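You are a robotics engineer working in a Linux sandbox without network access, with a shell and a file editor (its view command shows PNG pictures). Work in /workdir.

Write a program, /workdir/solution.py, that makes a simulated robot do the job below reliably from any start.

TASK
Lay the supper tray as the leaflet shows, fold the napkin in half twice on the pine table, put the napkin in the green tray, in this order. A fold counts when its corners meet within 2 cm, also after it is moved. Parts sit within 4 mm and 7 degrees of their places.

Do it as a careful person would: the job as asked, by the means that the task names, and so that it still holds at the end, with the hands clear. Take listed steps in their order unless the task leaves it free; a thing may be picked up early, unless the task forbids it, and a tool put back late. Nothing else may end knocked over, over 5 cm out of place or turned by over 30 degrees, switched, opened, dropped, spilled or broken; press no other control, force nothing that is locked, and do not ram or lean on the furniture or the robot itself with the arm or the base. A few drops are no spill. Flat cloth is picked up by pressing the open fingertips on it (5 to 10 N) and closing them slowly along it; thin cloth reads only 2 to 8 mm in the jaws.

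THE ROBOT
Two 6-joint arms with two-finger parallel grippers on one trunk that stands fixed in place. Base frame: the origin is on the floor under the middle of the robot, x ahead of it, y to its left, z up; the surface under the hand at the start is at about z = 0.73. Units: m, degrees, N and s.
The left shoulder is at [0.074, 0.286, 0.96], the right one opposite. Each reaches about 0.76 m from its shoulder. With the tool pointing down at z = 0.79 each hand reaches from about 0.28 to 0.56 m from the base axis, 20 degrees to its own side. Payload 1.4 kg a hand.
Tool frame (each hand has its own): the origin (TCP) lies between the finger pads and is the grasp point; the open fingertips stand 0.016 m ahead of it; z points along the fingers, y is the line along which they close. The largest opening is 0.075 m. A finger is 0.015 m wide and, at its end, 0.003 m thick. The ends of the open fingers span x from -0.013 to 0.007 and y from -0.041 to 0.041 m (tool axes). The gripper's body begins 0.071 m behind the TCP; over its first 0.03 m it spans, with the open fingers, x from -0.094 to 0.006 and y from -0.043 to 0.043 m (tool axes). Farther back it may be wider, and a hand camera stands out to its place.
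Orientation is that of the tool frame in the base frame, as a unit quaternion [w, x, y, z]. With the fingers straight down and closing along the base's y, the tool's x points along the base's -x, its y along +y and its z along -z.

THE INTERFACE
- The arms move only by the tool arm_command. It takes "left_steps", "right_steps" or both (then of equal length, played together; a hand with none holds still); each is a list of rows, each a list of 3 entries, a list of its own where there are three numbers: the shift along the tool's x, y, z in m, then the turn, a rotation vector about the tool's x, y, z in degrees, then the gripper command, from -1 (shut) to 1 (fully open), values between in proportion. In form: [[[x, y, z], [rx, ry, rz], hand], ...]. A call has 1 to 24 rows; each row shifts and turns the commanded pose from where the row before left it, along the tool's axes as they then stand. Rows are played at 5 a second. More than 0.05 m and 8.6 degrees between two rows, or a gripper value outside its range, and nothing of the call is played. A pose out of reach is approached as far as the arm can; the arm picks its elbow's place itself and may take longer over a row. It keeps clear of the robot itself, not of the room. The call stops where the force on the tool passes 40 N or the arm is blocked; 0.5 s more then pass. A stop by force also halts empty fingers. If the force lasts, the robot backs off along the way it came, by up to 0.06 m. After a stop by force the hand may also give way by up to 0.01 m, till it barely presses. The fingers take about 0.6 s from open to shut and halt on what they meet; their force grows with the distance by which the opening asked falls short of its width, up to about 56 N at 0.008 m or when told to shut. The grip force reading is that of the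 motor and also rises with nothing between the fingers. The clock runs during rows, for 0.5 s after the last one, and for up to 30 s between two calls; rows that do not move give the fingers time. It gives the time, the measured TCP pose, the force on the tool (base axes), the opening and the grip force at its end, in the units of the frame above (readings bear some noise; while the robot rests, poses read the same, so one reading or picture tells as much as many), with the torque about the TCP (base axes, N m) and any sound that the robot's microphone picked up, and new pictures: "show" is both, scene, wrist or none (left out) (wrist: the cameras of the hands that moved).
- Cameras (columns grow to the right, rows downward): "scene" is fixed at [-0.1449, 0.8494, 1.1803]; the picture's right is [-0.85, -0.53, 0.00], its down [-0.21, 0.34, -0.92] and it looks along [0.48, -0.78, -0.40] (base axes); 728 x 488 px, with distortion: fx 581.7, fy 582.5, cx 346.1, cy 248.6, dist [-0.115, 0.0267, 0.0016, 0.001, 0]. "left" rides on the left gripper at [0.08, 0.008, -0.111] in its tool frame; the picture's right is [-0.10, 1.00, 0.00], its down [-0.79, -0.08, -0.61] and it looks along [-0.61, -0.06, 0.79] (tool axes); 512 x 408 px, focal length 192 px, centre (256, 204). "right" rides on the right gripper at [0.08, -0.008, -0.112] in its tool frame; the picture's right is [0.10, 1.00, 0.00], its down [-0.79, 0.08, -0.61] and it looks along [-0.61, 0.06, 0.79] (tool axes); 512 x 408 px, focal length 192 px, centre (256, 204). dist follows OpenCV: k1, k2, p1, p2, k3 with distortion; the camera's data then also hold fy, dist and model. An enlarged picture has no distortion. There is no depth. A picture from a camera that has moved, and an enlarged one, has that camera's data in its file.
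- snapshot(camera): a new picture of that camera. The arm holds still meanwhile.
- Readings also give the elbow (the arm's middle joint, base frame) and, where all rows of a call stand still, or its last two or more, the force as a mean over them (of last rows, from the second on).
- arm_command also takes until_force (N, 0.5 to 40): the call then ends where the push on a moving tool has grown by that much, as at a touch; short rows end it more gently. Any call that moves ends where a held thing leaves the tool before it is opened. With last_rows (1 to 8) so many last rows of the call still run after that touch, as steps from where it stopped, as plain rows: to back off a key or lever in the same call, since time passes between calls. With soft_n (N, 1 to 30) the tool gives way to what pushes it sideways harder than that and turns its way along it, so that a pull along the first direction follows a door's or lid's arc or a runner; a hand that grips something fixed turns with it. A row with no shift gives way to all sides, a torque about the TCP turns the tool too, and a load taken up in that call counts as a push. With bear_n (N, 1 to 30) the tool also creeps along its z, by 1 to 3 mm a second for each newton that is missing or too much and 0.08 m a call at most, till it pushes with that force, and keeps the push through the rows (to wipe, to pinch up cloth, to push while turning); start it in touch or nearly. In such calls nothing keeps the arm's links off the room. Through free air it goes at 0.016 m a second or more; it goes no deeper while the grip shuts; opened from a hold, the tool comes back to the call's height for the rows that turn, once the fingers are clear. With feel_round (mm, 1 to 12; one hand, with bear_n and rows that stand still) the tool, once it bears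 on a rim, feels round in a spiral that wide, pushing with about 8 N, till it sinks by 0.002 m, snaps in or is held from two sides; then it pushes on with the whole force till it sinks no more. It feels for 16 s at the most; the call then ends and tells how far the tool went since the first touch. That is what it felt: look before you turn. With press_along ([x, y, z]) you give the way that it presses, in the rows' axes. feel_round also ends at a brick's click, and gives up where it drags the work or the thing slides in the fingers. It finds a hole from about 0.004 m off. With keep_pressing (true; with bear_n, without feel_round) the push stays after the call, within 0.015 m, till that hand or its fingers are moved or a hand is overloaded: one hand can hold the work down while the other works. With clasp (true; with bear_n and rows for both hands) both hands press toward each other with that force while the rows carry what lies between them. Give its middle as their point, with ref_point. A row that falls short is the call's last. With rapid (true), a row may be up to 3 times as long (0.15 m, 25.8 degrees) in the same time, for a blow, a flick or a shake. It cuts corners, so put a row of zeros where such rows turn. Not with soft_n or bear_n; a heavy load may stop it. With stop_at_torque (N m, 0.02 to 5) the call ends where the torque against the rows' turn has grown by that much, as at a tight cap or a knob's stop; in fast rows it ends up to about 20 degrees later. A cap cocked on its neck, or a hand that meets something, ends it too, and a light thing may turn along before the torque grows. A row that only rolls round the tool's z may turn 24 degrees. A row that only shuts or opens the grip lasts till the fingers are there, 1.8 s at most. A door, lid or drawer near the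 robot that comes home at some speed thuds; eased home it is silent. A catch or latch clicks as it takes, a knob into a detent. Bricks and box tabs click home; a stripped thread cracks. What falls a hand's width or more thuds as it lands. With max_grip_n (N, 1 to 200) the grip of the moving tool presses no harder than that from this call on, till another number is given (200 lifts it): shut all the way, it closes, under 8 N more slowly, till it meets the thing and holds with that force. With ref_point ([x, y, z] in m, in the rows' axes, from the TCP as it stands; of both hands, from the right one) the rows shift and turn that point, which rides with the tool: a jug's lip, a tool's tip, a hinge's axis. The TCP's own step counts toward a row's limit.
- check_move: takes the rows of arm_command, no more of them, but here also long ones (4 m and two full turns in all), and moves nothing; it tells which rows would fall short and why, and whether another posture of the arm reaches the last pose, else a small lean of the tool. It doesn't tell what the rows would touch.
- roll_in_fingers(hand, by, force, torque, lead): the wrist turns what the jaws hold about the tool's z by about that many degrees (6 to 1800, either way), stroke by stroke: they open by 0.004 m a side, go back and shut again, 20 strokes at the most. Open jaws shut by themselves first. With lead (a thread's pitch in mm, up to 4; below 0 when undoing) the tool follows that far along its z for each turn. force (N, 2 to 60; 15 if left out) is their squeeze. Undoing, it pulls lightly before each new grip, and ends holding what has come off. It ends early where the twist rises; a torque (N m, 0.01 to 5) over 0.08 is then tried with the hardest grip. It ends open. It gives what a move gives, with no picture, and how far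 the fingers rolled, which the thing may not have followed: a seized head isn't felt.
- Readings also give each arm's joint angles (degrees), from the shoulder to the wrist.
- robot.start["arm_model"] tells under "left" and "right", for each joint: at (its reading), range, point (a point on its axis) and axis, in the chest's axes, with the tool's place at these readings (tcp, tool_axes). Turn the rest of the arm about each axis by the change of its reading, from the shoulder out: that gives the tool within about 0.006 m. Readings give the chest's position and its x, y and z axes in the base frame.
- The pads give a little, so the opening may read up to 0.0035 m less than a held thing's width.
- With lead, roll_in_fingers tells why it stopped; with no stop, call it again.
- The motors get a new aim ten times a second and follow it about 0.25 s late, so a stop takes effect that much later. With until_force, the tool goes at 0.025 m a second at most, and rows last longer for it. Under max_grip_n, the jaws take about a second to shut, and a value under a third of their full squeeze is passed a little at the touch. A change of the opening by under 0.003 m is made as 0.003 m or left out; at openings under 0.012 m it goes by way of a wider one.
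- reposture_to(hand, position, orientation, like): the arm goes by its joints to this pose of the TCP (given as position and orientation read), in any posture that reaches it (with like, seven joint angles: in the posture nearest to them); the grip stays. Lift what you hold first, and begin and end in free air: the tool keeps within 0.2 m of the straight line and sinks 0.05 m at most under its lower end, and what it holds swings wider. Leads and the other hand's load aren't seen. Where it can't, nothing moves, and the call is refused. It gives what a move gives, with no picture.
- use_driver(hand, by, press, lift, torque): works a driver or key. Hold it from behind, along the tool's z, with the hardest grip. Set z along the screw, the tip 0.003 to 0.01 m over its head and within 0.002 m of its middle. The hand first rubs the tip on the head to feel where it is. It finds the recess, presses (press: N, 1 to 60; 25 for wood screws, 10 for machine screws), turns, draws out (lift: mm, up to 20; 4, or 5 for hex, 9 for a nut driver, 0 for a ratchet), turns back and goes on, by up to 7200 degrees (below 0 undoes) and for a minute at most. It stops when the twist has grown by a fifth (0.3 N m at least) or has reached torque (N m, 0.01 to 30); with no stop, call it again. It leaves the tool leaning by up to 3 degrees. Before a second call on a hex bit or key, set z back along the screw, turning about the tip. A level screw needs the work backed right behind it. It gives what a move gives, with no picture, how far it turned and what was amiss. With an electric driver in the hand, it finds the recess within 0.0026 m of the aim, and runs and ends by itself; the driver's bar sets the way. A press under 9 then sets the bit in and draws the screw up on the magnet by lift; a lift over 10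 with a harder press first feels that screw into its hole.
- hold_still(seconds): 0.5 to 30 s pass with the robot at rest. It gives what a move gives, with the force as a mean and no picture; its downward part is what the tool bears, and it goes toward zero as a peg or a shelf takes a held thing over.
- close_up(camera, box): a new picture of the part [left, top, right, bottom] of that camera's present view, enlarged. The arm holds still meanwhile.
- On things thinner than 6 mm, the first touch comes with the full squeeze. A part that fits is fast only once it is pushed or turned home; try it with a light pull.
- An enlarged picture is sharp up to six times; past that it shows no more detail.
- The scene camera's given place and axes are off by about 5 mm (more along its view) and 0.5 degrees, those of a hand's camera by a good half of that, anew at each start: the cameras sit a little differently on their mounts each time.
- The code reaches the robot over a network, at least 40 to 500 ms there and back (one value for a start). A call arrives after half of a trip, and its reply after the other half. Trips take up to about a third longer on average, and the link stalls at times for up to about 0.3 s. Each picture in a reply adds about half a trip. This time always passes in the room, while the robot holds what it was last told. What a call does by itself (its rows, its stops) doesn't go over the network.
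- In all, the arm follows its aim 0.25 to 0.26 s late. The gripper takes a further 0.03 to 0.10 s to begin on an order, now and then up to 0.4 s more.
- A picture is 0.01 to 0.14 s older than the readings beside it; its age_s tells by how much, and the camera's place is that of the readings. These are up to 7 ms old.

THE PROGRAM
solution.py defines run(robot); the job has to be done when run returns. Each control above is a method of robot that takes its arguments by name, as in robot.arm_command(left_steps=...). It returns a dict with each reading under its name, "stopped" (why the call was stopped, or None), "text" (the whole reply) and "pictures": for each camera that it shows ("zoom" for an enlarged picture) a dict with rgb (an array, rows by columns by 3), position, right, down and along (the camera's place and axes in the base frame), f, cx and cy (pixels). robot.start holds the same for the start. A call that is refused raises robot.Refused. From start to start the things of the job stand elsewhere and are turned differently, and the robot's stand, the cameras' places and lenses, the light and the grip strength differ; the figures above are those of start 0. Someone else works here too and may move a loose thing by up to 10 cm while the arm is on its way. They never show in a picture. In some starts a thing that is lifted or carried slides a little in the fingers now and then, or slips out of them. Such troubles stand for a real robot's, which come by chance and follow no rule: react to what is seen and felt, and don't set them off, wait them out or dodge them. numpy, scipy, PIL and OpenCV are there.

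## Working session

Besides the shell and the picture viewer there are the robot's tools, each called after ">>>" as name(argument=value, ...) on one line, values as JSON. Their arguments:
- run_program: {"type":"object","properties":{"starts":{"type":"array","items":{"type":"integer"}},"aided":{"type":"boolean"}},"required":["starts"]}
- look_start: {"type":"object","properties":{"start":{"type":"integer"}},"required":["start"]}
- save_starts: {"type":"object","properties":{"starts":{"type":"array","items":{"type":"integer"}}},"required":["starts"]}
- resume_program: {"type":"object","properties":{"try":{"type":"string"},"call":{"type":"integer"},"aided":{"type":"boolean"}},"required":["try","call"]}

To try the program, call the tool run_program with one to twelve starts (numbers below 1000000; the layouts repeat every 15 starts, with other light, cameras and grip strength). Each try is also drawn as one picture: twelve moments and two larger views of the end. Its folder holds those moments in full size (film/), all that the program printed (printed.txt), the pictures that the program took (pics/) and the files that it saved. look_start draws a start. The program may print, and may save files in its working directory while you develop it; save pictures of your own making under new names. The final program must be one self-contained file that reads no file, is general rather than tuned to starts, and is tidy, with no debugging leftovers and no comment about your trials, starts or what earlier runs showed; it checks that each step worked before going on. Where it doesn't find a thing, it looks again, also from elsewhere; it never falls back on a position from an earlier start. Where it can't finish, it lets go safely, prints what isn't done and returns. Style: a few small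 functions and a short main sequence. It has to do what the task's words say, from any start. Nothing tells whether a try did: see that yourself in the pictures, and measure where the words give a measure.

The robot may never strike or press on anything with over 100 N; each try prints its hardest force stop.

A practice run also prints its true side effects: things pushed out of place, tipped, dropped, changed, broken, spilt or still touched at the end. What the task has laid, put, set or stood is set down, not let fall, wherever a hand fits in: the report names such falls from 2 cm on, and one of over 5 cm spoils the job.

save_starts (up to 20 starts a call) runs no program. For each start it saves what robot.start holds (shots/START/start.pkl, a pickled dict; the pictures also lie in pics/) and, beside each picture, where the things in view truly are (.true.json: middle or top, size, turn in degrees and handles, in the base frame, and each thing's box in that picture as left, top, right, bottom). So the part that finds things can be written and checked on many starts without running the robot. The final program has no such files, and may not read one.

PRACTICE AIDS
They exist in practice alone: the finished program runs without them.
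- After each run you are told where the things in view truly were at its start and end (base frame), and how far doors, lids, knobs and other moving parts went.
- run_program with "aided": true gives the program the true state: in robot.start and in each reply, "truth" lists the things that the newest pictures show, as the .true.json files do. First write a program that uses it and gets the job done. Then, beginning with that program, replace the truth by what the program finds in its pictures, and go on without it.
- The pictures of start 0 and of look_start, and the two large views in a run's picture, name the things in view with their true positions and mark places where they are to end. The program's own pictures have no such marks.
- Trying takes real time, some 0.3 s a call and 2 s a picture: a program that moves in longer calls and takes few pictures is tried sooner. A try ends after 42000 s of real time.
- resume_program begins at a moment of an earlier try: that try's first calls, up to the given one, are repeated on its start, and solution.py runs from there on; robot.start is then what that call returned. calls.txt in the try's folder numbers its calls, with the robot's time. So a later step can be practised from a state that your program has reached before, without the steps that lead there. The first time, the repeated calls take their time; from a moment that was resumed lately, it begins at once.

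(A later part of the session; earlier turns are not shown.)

```bash
cd /workdir; wc -l src/*.py
```

```text
  190 src/a_base.py
  143 src/b_models.py
  291 src/c_seeing.py
   98 src/d_moving.py
  107 src/e_survey.py
  184 src/f_finding.py
  158 src/g_laying.py
  104 src/h_touch.py
  151 src/i_napkin.py
  262 src/j_folding.py
   62 src/k_main.py
 1750 total
```

```bash
cd /workdir; cat src/h_touch.py src/i_napkin.py
```

```text
# ---------------------------------------------------------------- touching the cloth

STIFFNESS = np.array([80, 80, 80, 11, 10, 10])    # of the joints, in N m for each radian


def tip(arm):
    return apply(arm.tool(), (0, 0, TIP))


def bearing(arm, target, force, torque=0.0):
    """The command under which the fingertips, held up at this pose, press straight down with that force."""
    joints = arm.joints_for(target)[0]
    jacobian = arm.chain.forward(joints + arm.estimate.get(arm.hand)[:6])[1]
    torques = jacobian.T @ np.r_[-force * UP, torque + np.cross(TIP * target[:3, 2], -force * UP)]
    return arm.chain.forward(joints + torques / STIFFNESS)[0]


def stroke(plans, **options):
    """Lead each arm through its rows of (pose, opening, downward force)."""
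    if min(arm.room(target) for arm, plan in plans.items() for target, _, _ in plan) < 0:
        raise Failed("a pose is out of reach")
    for arm, plan in plans.items():
        arm.load = max(arm.load, *(force for _, _, force in plan))
    reply = play({arm: [(bearing(arm, target, force), opening) for target, opening, force in plan]
                  for arm, plan in plans.items()}, **options)
    if reply["stopped"]:
        raise Failed(f"a stroke was stopped: {reply['stopped']}")
    for arm, plan in plans.items():
        arm.load = plan[-1][2]
    return reply


def feel_height(arm, height):
    """Take in that the fingertips rest this high above the table."""
    def residuals(mean):
        return (apply(arm.tool(mean=mean), (0, 0, TIP))[2:] - TABLE - height) / 0.0006
    arm.estimate.update(residuals, [arm.hand, arm.slack], 12)


def ease_of(arm, target, opening):
    """1 where the joints and the hand's body have room to spare at this pose, 0 or less where they have none."""
    hand = hand_points(opening)
    body = apply(target, hand[hand[:, 2] < -0.03])
    gap = min(clearance(arm.estimate, body), box_gaps(arm.estimate, body, BOXES).min(), body[:, 2].min() - TABLE)
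    return min(arm.room(target) / 22, gap / 0.01, 1)


def easiest(arm, choices, opening):
    """Of these choices of fingertip points and tool axes, the first that is reached about as easily as any."""
    merits = []
    for points, axes in choices:
        merits.append(min(ease_of(arm, tips_at(point, axes), opening) for point in points))
        if merits[-1] == 1:
            break
    TRACE("reaching", arm.hand, i := int(np.argmax(np.array(merits) >= 0.75 * max(merits))), round(merits[i], 2))  # DEV
    if max(merits) < 0.1:
        raise Failed("the napkin is out of reach")
    return next(choice for choice, merit in zip(choices, merits) if merit >= 0.75 * max(merits))


def reaching(arm, points, choices, opening):
    """Which of these tool axes suit all the points."""
    return easiest(arm, [(points, axes) for axes in choices], opening)[1]


def hover(targets, opening):
    """Bring the hands above these poses; what each sees from there."""
    roomy = all(arm.room(shifted(target, 0.07 * UP)) > 0 for arm, target in targets.items())
    reply = move({arm: [shifted(target, height * UP) for height in [0.07] * roomy + [HOVER]]
                  for arm, target in targets.items()}, opening=opening, show="wrist")
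    return {arm: look(arm, reply) for arm in targets}


def press(targets, force):
    """Set the fingertips down at these poses and let them bear on the table."""
    move({arm: [shifted(target, 0.022 * UP)] for arm, target in targets.items()}, step=0.02, max_grip_n=200)
    stages = list(zip((0.012, 0.005, 0, 0, 0, 0), np.array([0, 0, 0, 1, 2, 3]) * force / 3))
    stroke({arm: [(shifted(target, height * UP), arm.asked, load) for height, load in stages]
            for arm, target in targets.items()})
    TRACE("drift", "press", targets)  # DEV


def ease_off(targets, *heights):
    """Take the load off the fingertips, which press at these poses, and raise them."""
    TRACE("drift", "ease", targets)  # DEV
    stroke({arm: [(target, arm.asked, arm.load / 2)]
            + [(shifted(target, height * UP), arm.asked, 0) for height in (0, *heights)]
            for arm, target in targets.items()})


def shut(arms, height, **options):
    """Shut the jaws on the gathered cloth, with the fingertips clear of the table so that they draw no more in."""
    if max(abs(tip(arm)[2] - TABLE - height) for arm in arms) > 0.0015:
        steer({arm: shifted(arm.tool(), (TABLE + height - tip(arm)[2]) * UP) for arm in arms})
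    reply = grip(arms, 0.0, 4, **options)
    TRACE("HELD", [round(a.opening * 1e3, 1) for a in arms], [float(round((tip(a)[2] - TABLE) * 1e3, 1)) for a in arms])  # DEV
    return reply


def check_held(arms):
    if min(arm.opening for arm in arms) < 0.0004:
        raise Failed("the napkin is not in the fingers")


# ---------------------------------------------------------------- spreading the napkin

# The napkin's corners in its own frame: far left, near left, near right, far right.
SQUARE = np.pad(rectangle(1, 1), ((0, 0), (0, 1)))


def cloth_points(masks, frame):
    """The points that the napkin covers, in a frame that lies on it or near it."""
    blue = ndimage.binary_opening(masks["cloth"])
    patches = ndimage.label(ndimage.binary_dilation(blue, iterations=5))[0]
    nearness = np.exp(-np.sum((GRID[blue] - frame[:2, 3]) ** 2, axis=1) / 0.25 ** 2) * (masks["blue"][blue] + 0.25)
    if nearness.sum() < 100:
        raise Failed("the napkin is not in sight")
    weights = np.bincount(patches[blue], nearness)
    blue &= (weights > 0.3 * weights.max())[patches]
    striped = ndimage.binary_dilation(blue, np.ones((1, 9))) & (masks["cloth"] | masks["white"])
    return (GRID[striped] - frame[:2, 3]) @ frame[:2, :2]


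def expect_napkin(arms, near):
    arms[0].estimate.reset("napkin", near, [0.1] * 3)


def find_napkin(arms):
    """The napkin's corners, and which of them lie clear of other things."""
    estimate, masks, corners = arms[0].estimate, overview(arms), []
    near = flat_pose(*estimate.get("napkin")[:2])
    near = near @ flat_pose(0, 0, 0, (cv2.minAreaRect(np.float32(cloth_points(masks, near)))[2] + 45) % 90 - 45)
    points = np.pad(cloth_points(masks, near), ((0, 0), (0, 1)))
    for way in SQUARE:
        around = points[np.linalg.norm(points - points[np.argmax(points @ way)], axis=1) < 0.025]
        corners.append(way * ((way * around).max(axis=0) + 0.0015))    # blur rounds the corner off
    corners = apply(near, corners)
    clear = box_gaps(estimate, corners + 0.01 * UP, ["green tray", "stand"]) > 0.003
    TRACE("corners", corners, clear)  # DEV
    return corners, clear


def frame_of(corners, model, weights=(1, 1, 1, 1)):
    """The level frame in which the model's corners come nearest to these."""
    middles = [np.average(points, axis=0, weights=weights) for points in (corners, model)]
    seen, own = ((points - middle) @ (1, 1j, 0) for points, middle in zip((corners, model), middles))
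    return flat_pose(*middles[0], np.angle(np.sum(weights * seen * own.conj()), deg=True)) @ pose(-middles[1])


def free_place(estimate, half, gaps, wish, strain):
    """The frame near the wish where a rectangle keeps these gaps with least strain; how much it beats the wish."""
    def cost(middles, yaw):
        total = 0.002 * np.sum((middles - wish[:2, 3]) ** 2, axis=1) + strain(middles, yaw)
        for name in gaps.keys() & estimate.slots.keys():
            other = estimate.where(name)
            axes = np.c_[flat_pose(0, 0, 0, yaw)[:2, :2], other[:2, :2]]
            apart = np.abs((middles - other[:2, 3]) @ axes) - np.abs(axes.T @ axes) @ np.r_[half, BOXES[name].half]
            total += np.maximum(gaps[name] - apart.max(axis=1), 0) ** 2 + 9 * np.minimum(apart.max(axis=1), 0) ** 2
        return np.sqrt(total.min()), *middles[total.argmin()], yaw

    nearby = GRID[np.abs(GRID - wish[:2, 3]).max(axis=2) < 0.15]
    least, x, y, yaw = min(cost(nearby, yaw) for yaw in range(-20, 26))
    return flat_pose(x, y, TABLE, yaw), cost(wish[None, :2, 3], yaw_of(wish[:3, 0]))[0] - least


def pull(ways):
    """Press each hand's fingertips on the cloth and draw it along one of that hand's ways, from begin to end."""
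    starts, shifts, force = {}, {}, 5
    for arm, own in ways.items():
        choices = [([begin, end, begin + HOVER * UP, end + HOVER * UP],
                    pointing(yaw_of(end - arm.chain.points[0]) + arm.side * aside, tilt))
                   for begin, end in own for aside in (0, 30) for tilt in (15, 5, 25, 35, 45)]
        (begin, end, *_), axes = easiest(arm, choices, 0.014)
        # The soft joints trail by some millimetres.
        starts[arm], shifts[arm] = tips_at(begin + CLOTH * UP, axes), end - begin + 0.007 * unit(end - begin)
    shares = np.linspace(0, 1, 3 + int(max(map(np.linalg.norm, shifts.values())) / 0.008))[1:]
    hover(starts, 0.014)
    press(starts, force)
    # Going ahead before going aside clears the tray's corner.
    stroke({arm: [(shifted(starts[arm], shift * share ** np.array([0.8, 1.5, 1])), arm.asked, force)
                  for share in shares] for arm, shift in shifts.items()})
    ease_off({arm: shifted(starts[arm], shift) for arm, shift in shifts.items()}, 0.008, 0.025, HOVER)


def stretch(arms, corners, place, pair):
    """Draw a left and a right corner of the napkin to where they belong when it lies flat in this place."""
    ways = {}
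    for arm, i in zip(arms, pair):
        shift = apply(place, SQUARE[i] * NAPKIN / 2) - corners[i]
        spots = [corners[i] - place[:3, :3] @ (SQUARE[i] * (inset, 0.028, 0)) for inset in (0.028, 0.05, 0.075, 0.11)]
        ways[arm] = [(spot, spot + share * shift) for share in (1, 0.6) for spot in spots]
    pull(ways)


def slide(arms, frame, place):
    """Draw the flat napkin from one place to the other."""
    ahead = (place - frame)[0, 3] > -0.005
    pull({arm: [(apply(frame, (x, y, 0)), apply(place, (x, y, 0)))
                for x in ((0.06, 0.09, 0.03, 0) if ahead else (-0.04, 0)) for y in sides]
          for arm, sides in zip(arms, ((0.09, 0.06), (-0.13,)))})


def free_corner(arm, corner):
    """Free a corner that is caught in the green tray's wall: pinch it, and lever the fingers against the rim."""
    foot, force = pose(corner, arm.estimate.where("green tray")[:3, :3]), 10
    pinch = {arm: foot @ tips_at(np.array([0.012, -0.04, CLOTH]), pointing(0, 10))}
    hover(pinch, 0.05)
    press(pinch, force)
    rub(pinch, 0.022)
    grip([arm], 0.0)
    TRACE("tips", arm)  # DEV
    for torque in (0.5, 0.7, 0.7, 0.7, 0.8, 1, 1.3, 1.6):
        lean = -np.degrees(np.arcsin(arm.tool()[:3, 2] @ foot[:3, 1]))
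        TRACE("NOTE lever", torque, round(lean, 1), arm.opening, np.round(apply(np.linalg.inv(foot), tip(arm)) * 1e3))  # DEV
        target = foot @ tips_at(np.array([0.012, -0.025, CLOTH]), leaned(pointing(0, 10), -LEFT, lean + 3))
        levering = bearing(arm, target, force, -torque * foot[:3, 0])
        if lean > 30 or play({arm: [(levering, 0.0)] * 2}, rapid=True)["stopped"]:
            break
        TRACE("caught")  # DEV
    arm.aim, arm.load = arm.reading, 0.0
    move({arm: [shifted(arm.tool(), 0.005 * UP)]})
    grip([arm], 0.016)
    move({arm: [shifted(pinch[arm], (0, -0.01, HOVER))]})
    TRACE("tips", arm)  # DEV
    TRACE("caught")  # DEV


def spread_napkin(arms, rucked=False):
    """Draw the napkin flat and clear of the other things; its frame."""
    def strain(middles, yaw):
        return (0.0009 * yaw) ** 2 + 0.2 * np.maximum(middles[:, 0] - 0.56, 0) ** 2

    estimate, model, corners = arms[0].estimate, SQUARE * NAPKIN / 2, np.zeros((4, 3))
    gaps = {"green tray": 0.018, "tray": 0.002, "stand": 0.014, "leaflet": 0.012}
    for pulls in range(8):
        before, (corners, clear) = corners, find_napkin(arms)
        frame = frame_of(corners, model, clear + 0.05)
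        place, gain = free_place(estimate, model[0, :2], gaps, frame, strain)
        unmoved = np.linalg.norm(corners - before, axis=1) < 0.006
        caught = unmoved & (box_gaps(estimate, corners, ["green tray"]) < 0.003)
        slack, *pair = max((clear[i] * clear[j] * (np.linalg.norm(model[i] - model[j])
                                                   - np.linalg.norm(corners[i] - corners[j])), i, j)
                           for i, j in itertools.product((0, 1), (2, 3)))
        TRACE("NOTE spread", np.round(difference(frame, place)[[0, 1, 5]] * [1e3, 1e3, 57.3]), "gain", round(gain * 1e3), "slack", round(slack * 1e3), pair, "caught" * int(caught.any()))  # DEV
        if caught.any():
            free_corner(arms[0], corners[caught][0])
        elif slack > 0.013 + 0.002 * pulls or (rucked and not pulls):
            stretch(arms, corners, place, pair)
        elif gain > 0.01 + 0.001 * pulls:
            slide(arms, frame, place)
        else:
            return frame
    raise Failed("the napkin does not come to lie flat and free")
```

```bash
cd /workdir; cat src/j_folding.py src/k_main.py
```

```text
# ---------------------------------------------------------------- folding the napkin

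def extent(values):
    if len(values) < 10:
        raise Failed("the napkin's edge is not in sight")
    return np.quantile(values, (0.002, 0.998))


def ends_of(view, frame, height=0.0):
    """Where the napkin begins and ends along this frame's y axis."""
    x, y = cloth_points(from_above(view, TABLE + height), frame).T
    TRACE("NOTE ends", np.round(extent(y[np.abs(x) < 0.02]) * 1e3))  # DEV
    return extent(y[np.abs(x) < 0.02])


def side_of(view, frame):
    """Of the napkin's side at this frame's origin: where it begins and ends along x, and where it lies along y."""
    x, y = cloth_points(from_above(view), frame).T
    outward = y * view.arm.side
    near, far = extent(x[(outward < -0.02) & (outward > -0.06)])
    TRACE("side", view.arm.hand, round(near * 1e3), round(far * 1e3))  # DEV
    return near, far, view.arm.side * extent(outward[np.abs(x) < 0.03])[1]


def pinch_fold_line(arms, frame):
    """Pinch up a ridge across the napkin's middle, one hand at each side; the hands' axes."""
    wide, narrow, force, inset, ridge = 0.053, 0.022, 9, 0.016, 0.02
    sides = {arm: frame @ pose((0, arm.side * NAPKIN / 2, 0)) for arm in arms}
    spots = {arm: apply(side, (0, -arm.side * inset, CLOTH)) for arm, side in sides.items()}
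    axes = {arm: reaching(arm, [spot, spot + HOVER * UP],
                          [frame[:3, :3] @ pointing(-arm.side * yaw, tilt)
                           for yaw in (90, 82, 74) for tilt in range(5, 36, 5)], wide) for arm, spot in spots.items()}
    targets = {}
    for arm, view in hover({arm: tips_at(spots[arm], axes[arm]) for arm in arms}, wide).items():
        near, far, edge = side_of(view, sides[arm])
        if abs(far - near - NAPKIN) > 0.016 or abs(edge) > 0.025:
            spread_napkin(arms, True)
            raise Failed("the napkin does not lie flat under the hands")
        sides[arm] = sides[arm] @ pose(((near + far) / 2 + 0.0015, edge, 0))
        targets[arm] = tips_at(apply(sides[arm], (0, -arm.side * inset, CLOTH)), axes[arm])
    press(targets, force)
    for arm in arms:
        feel_height(arm, CLOTH)
    rub(targets, narrow)
    TRACE("napkin", "gathered")  # DEV
    ease_off(targets, 0.004, 0.008)
    reply = shut(arms, 0.006, show="wrist")
    TRACE("napkin", "pinched")  # DEV
    beyond = [side_of(look(arm, reply), pose(tip(arm) + arm.side * inset * frame[:3, 1], frame[:3, :3]))[1]
              for arm in arms]
    if np.abs(NAPKIN / 2 - ridge - np.array(beyond)).max() > 0.015:
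        grip(arms, narrow)
        press(targets, force)
        rub(targets, 0.064)
        ease_off(targets, 0.01, 0.03, HOVER)
        spread_napkin(arms, True)
        raise Failed("the ridge is not in the napkin's middle")
    check_held(arms)
    return {arm: frame[:3, :3].T @ axes[arm] for arm in arms}


def rub(targets, opening):
    """Slowly close or open the fingers while they press at these poses."""
    stroke({arm: [(target, width, arm.load) for width in np.linspace(arm.asked, opening, 7)[1:]]
            for arm, target in targets.items()})


def place_for_strip(arm):
    """Where the napkin is to lie after its first fold: beyond the tray, its left end in easy reach of this arm."""
    def strain(middles, yaw):
        wrist = middles + (apply(flat_pose(0, 0, 0, yaw), (-0.085, 0.14, 0)) - arm.chain.points[0])[:2]
        too_far = np.maximum(np.linalg.norm(wrist, axis=1) - 0.455, 0)
        return (0.0004 * yaw) ** 2 + 0.015 * (middles[:, 1] - wish[1, 3]) ** 2 + 0.013 * too_far ** 2

    gaps = {"green tray": 0.05, "tray": 0.022, "stand": 0.025, "leaflet": 0.005}
    wish = flat_pose(arm.estimate.get("tray")[0] + 0.22, -0.125)
    return free_place(arm.estimate, (0.1, NAPKIN / 2), gaps, wish, strain)[0]


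def fold_across(arms):
    """The first fold: lift the napkin by its middle line and lay it down with both halves trailing."""
    estimate, frame, place = arms[0].estimate, spread_napkin(arms), place_for_strip(arms[1])
    TRACE("NOTE strip", np.round(place[:2, 3] - [estimate.get("tray")[0], 0], 3), round(yaw_of(place[:3, 0])))  # DEV
    axes = pinch_fold_line(arms, frame)
    half = np.linalg.norm(tip(arms[0]) - tip(arms[1])) / 2 + 0.001
    hem = apply(place, np.linspace((0.1, -half, 0.005), (0.1, half, 0.005), 9))
    run = np.clip(min(box_gaps(estimate, hem + 0.05 * UP, ["leaflet"]).min() - 0.045,
                      0.66 - np.linalg.norm((hem[0] - arms[1].chain.points[0])[:2])), 0, 0.04)
    TRACE("NOTE strip", "run", round(run * 1e3))  # DEV

    def station(arm, base, x, height, lean):
        point = apply(base, (x, arm.side * half, height))
        leans = sorted(range(0, 61, 5), key=lambda other: abs(other - lean))
        return tips_at(point, reaching(arm, [point], [base[:3, :3] @ leaned(axes[arm], AHEAD, a) for a in leans], 0))

    move({arm: [shifted(arm.tool(), 0.04 * UP), station(arm, frame, 0, 0.175, 10),
                station(arm, place, 0.1 + run, 0.17, 40)] for arm in arms}, step=0.02)
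    check_held(arms)
    way = [(0.09 + run, 0.15, 40), (0.0, 0.10, 40), (-0.062, 0.03, 25), (-0.09, 0.012, 25)]
    move({arm: [station(arm, place, *stop) for stop in way] for arm in arms}, step=0.02)
    check_held(arms)
    move({arm: [shifted(arm.tool(), (-0.002, 0, 0.004))] for arm in arms}, opening=0.016)
    move({arm: [shifted(arm.tool(), by) for by in ((-0.006, 0, 0.025), (0, 0, 0.075))] for arm in arms}, step=0.015)
    expect_napkin(arms, place[:3, 3])


def scoop_end(arm, end):
    """Gather both layers at this frame's origin: one finger holds them down, the other sweeps in from the table."""
    wide, narrow, force, depth = 0.052, 0.022, 6, 0.044
    axes = reaching(arm, [apply(end, (0, -0.02, height)) for height in (0, HOVER)],
                    [end[:3, :3] @ pointing(0, tilt) for tilt in range(20, 36, 2)], wide)

    def sweep(opening):
        rolled = leaned(axes, -end[:3, 1], np.degrees(step / opening))
        return finger_at(apply(end, (0, -depth, 2 * CLOTH)), rolled, -end[:3, 1], opening)

    # A thin hold means that the cloth slid away under the inner finger, so that finger is then set lower.
    for step, thinnest in ((0.002, 0.00205), (0.001, 0.0018), (0.0014, 0.0014)):
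        end = end @ pose(ends_of(hover({arm: sweep(wide)}, wide)[arm], end)[1] * LEFT)
        press({arm: sweep(wide)}, force)
        feel_height(arm, CLOTH)
        TRACE("tips", arm)  # DEV
        stroke({arm: [(sweep(opening), opening, force) for opening in np.linspace(wide, narrow, 8)[1:]]})
        ease_off({arm: advanced(arm.tool(), 0.3 * difference(arm.tool(), sweep(narrow)))}, 0.004, 0.008)
        TRACE("tips", arm)  # DEV
        shut([arm], 0.007)
        TRACE("tips", arm)  # DEV
        TRACE("picture0", arm)  # DEV
        TRACE("napkin", "scooped")  # DEV
        if thinnest < arm.opening < 0.004:
            return axes
        grip([arm], narrow, 2)
        move({arm: [shifted(arm.tool(), HOVER * UP)]}, step=0.012)
    raise Failed("the fingers do not hold the two layers neatly")


def find_folded(arms, shares, within):
    """The frame of the napkin, which should be folded to these shares of its depth and width."""
    corners, model = find_napkin(arms)[0], SQUARE * (*shares, 0) * NAPKIN / 2
    frame = frame_of(corners, model)
    if np.linalg.norm(corners - apply(frame, model), axis=1).max() > within:
        raise Failed("the napkin's corners do not meet")
    return frame


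def fold_along(arms):
    """The second fold: roll the strip's left end over to its right end, low above the cloth, and stroke it out."""
    left, right = arms
    strip = find_folded(arms, (0.48, 1), 0.02)
    TRACE("napkin", "FOLD1")  # DEV
    move({left: [lookout(0.3, 0.2, 1.02, -10, 15)]})
    axes = scoop_end(right, strip @ pose((0, NAPKIN / 2, 0)))
    end = strip @ pose((0.007, -NAPKIN / 2, 0))
    last = reaching(right, [apply(end, (0, y, 0.01)) for y in (-0.02, 0.04)],
                    [end[:3, :3] @ pointing(0, tilt) for tilt in (20, 25, 30, 15)], 0.016)

    def station(y, height):
        point, share = apply(end, (0, y, height)), np.interp(y, (0.12, 0.25), (1, 0))
        return tips_at(point, reaching(right, [point], [turn(share * turn_of(last @ axes.T)) @ axes], 0))

    way = [(0.277, 0.032), (0.242, 0.045), (0.12, 0.045), (0.08, 0.045)]
    for stops in (way, way[-1:], way[-1:]):
        reply = move({right: [station(*stop) for stop in stops]}, step=0.012, show="wrist")
        check_held([right])
        slid = ends_of(look(right, reply), end)[0]
        end = end @ pose(slid * LEFT)
        if slid > -0.012:
            break
    move({right: [station(0.0455, 0.045), station(0.0335, 0.018)]}, step=0.012)
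    TRACE("napkin", "down")  # DEV
    move({right: [station(0.0315, 0.013)]}, step=0.006, opening=0.016)
    move({right: [station(-0.0225, 0.011), station(-0.0225, 0.05), station(0.02, 0.10)]}, step=0.012)
    TRACE("scene", apply(end, (0, 0.08, 0)), 0.14)  # DEV
    expect_napkin(arms, apply(end, (0, NAPKIN / 4, 0)))


def crease(arm, edge):
    """Press the fold at this frame's origin flat, so that it can't roll when it is gripped."""
    def target(x):
        point = apply(edge, (x, -0.02, 4 * CLOTH))
        choices = [edge[:3, :3] @ pointing(0, tilt) for tilt in (10, 15, 20, 25, 30, 35, 5)]
        return {arm: tips_at(point, reaching(arm, [point, point + HOVER * UP], choices, 0.014))}

    edge = edge @ pose(ends_of(hover(target(0), 0.014)[arm], edge, 0.008)[1] * LEFT)
    for x in (0.04, -0.04, 0):
        move({arm: [shifted(target(x)[arm], 0.04 * UP)]})
        press(target(x), 8)
        TRACE("tips", arm)  # DEV
        ease_off(target(x), 0.01, 0.025, 0.04)
    TRACE("tips", arm)  # DEV


def take_by_fold(arm, edge):
    """Slide one finger under the fold at this frame's origin and shut the other on it; the hand's tilt."""
    wide, depth, outward = 0.04, 0.019, edge[:3, 1]
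    axes = reaching(arm, [apply(edge, (0, y, z)) for y, z in ((-0.03, 0.02), (0, 0.02), (0, 0.02 + HOVER))],
                    [edge[:3, :3] @ leaned(pointing(0, tilt), -LEFT, lean)
                     for lean in (58, 52, 45) for tilt in range(5, 41, 5)], wide)

    def below(y, opening=wide):
        return finger_at(apply(edge, (0, y, 0.002)), axes, outward, opening)

    fold = ends_of(hover({arm: below(0.012)}, wide)[arm], edge, 0.008)[1]
    if abs(fold) > 0.025:
        raise Failed("the fold is not where it was seen")
    press({arm: below(fold + 0.01)}, 2.5)
    edge = shifted(edge, (arm.tool() - below(0))[2, 3] * UP)
    stroke({arm: [(below(fold + y), wide, 0.3) for y in np.linspace(0.01, -depth - 0.003, 6)]})
    TRACE("drift", "under", {arm: below(fold - depth)})  # DEV
    TRACE("tips", arm)  # DEV
    stroke({arm: [(shifted(below(fold - depth, opening), 0.35 * (wide - opening) * UP), opening, 0)
                  for opening in np.linspace(wide, 0, 7)[1:]]})
    TRACE("drift", "shut", {arm: below(fold - depth, 0)})  # DEV
    TRACE("tips", arm)  # DEV
    TRACE("HELD", round(arm.opening * 1e3, 1))  # DEV
    TRACE("napkin", "held")  # DEV
    check_held([arm])
    return np.degrees(np.arcsin(edge[:3, 0] @ axes[:, 2]))


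def draw_into_tray(arm, tilt):
    """Draw the napkin over the green tray's rim, its open end trailing, and lay it down inside."""
    green = arm.estimate.where("green tray")

    def station(y, height, lean):
        for ahead, back, raised in itertools.product((0, 0.01, 0.025), range(0, 41, 8), (0, 12, 24)):
            axes = green[:3, :3] @ leaned(pointing(0, tilt - back), -LEFT, lean - raised)
            target = tips_at(apply(green, (ahead, y, height)), axes)
            if ease_of(arm, target, 0.016) > 0.6 and allowed(arm, [shifted(target, -0.005 * AHEAD)], arm.asked):
                TRACE("station", ahead, back, raised)  # DEV
                return target
        raise Failed("the green tray is out of reach")

    move({arm: [shifted(arm.tool(), (0, 0.02, 0.03))]}, step=0.012)
    for stop in [(-0.17, 0.075, 42), (-0.07, 0.065, 42), (0, 0.055, 42), (0.066, 0.04, 30), (0.07, 0.025, 25)]:
        move({arm: [station(*stop)]}, step=0.016)
        check_held([arm])
    TRACE("scene", tip(arm) - (0, 0.06, 0.02), 0.17)  # DEV
    TRACE("napkin", "carried")  # DEV
    grip([arm], 0.016, 2)
    for stop in [(0.1, 0.07, 25), (0.08, 0.13, 12)]:
        move({arm: [station(*stop)]}, step=0.02)


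def put_away(arms):
    """Crease the napkin's last fold, take it there and put it in the green tray."""
    left, right = arms
    edge = find_folded(arms, (0.48, 0.51), 0.027) @ pose(NAPKIN / 4 * LEFT)
    TRACE("napkin", "FOLD2")  # DEV
    crease(right, edge)
    TRACE("napkin", "creased")  # DEV
    move({right: [shifted(right.tool(), (-0.035, 0, 0.065)), lookout(0.33, -0.33, 0.95, 20, 5)]})
    TRACE("scene", edge[:3, 3], 0.12)  # DEV
    draw_into_tray(left, take_by_fold(left, edge))
    inside = np.abs(cloth_points(overview(arms), left.estimate.where("green tray"))).max(axis=1) < GREEN_HALF + 0.01
    TRACE("NOTE inside", round(inside.mean(), 3), len(inside))  # DEV
    TRACE("scene", left.estimate.get("green tray")[:3], 0.14)  # DEV
    TRACE("napkin", "TRAY")  # DEV
    if inside.mean() < 0.95:
        raise Failed("the napkin is not inside the green tray")


# ---------------------------------------------------------------- the job

def leave_cloth(arms):
    """Open the fingers and raise the hands that are near the table."""
    low = [arm for arm in arms if tip(arm)[2] < CLEAR]
    for arm in low:
        arm.aim, arm.load = arm.reading, 0.0
    if low:
        play({arm: [(shifted(arm.aim, height * UP), max(arm.asked, 0.02)) for height in (0.003, 0.006, 0.02, 0.04, 0.06)]
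              for arm in low})


def attempt(step, arms):
    """Do a step with the napkin, and try again if it fails."""
    for tries_left in (3, 2, 1, 0):
        try:
            return step(arms)
        except Failed as trouble:
            leave_cloth(arms)
            if not tries_left:
                raise
            print(f"Trying again: {trouble}")


def lay_tray(arms):
    left, right = arms
    move({left: [lookout(0.33, 0.4, 0.93, 0)]})
    search(right, list(VESSELS))
    for name in VESSELS:
        lay(right, name, seen=True)
    travel(right, shifted(right.tool(), HOVER * UP), WIDE)
    expect_napkin(arms, sum(left.estimate.get(name)[:3] for name in TRAYS) / 2 + 0.12 * AHEAD)
    attempt(spread_napkin, arms)    # it may cover a chopstick
    move({left: [shifted(left.tool(), 0.05 * LEFT), lookout(0.33, 0.4, 0.93, 0)]})
    for name in STICKS:
        lay(right, name)
    for _ in range(3):
        square_sticks(right)
        wrong = misplaced(right)
        for name in wrong:
            lay(right, name)
        TRACE("final", right)  # DEV
        if not wrong:
            break


def run(robot):
    estimate = Estimate()
    arms = [Arm(robot, hand, estimate) for hand in HANDS]
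    TRACE("arms", arms)  # DEV
    undone = ["laying the tray", "the first fold", "the second fold", "putting the napkin in the green tray"]
    try:
        survey(arms)
        lay_tray(arms)
        for step in (fold_across, fold_along, put_away):
            undone.pop(0)
            attempt(step, arms)
    except (Failed, robot.Refused) as trouble:
        print(f"Not done: {', '.join(undone)} ({trouble})")
        for arm in arms:
            with contextlib.suppress(robot.Refused):
                let_go(arm)
```

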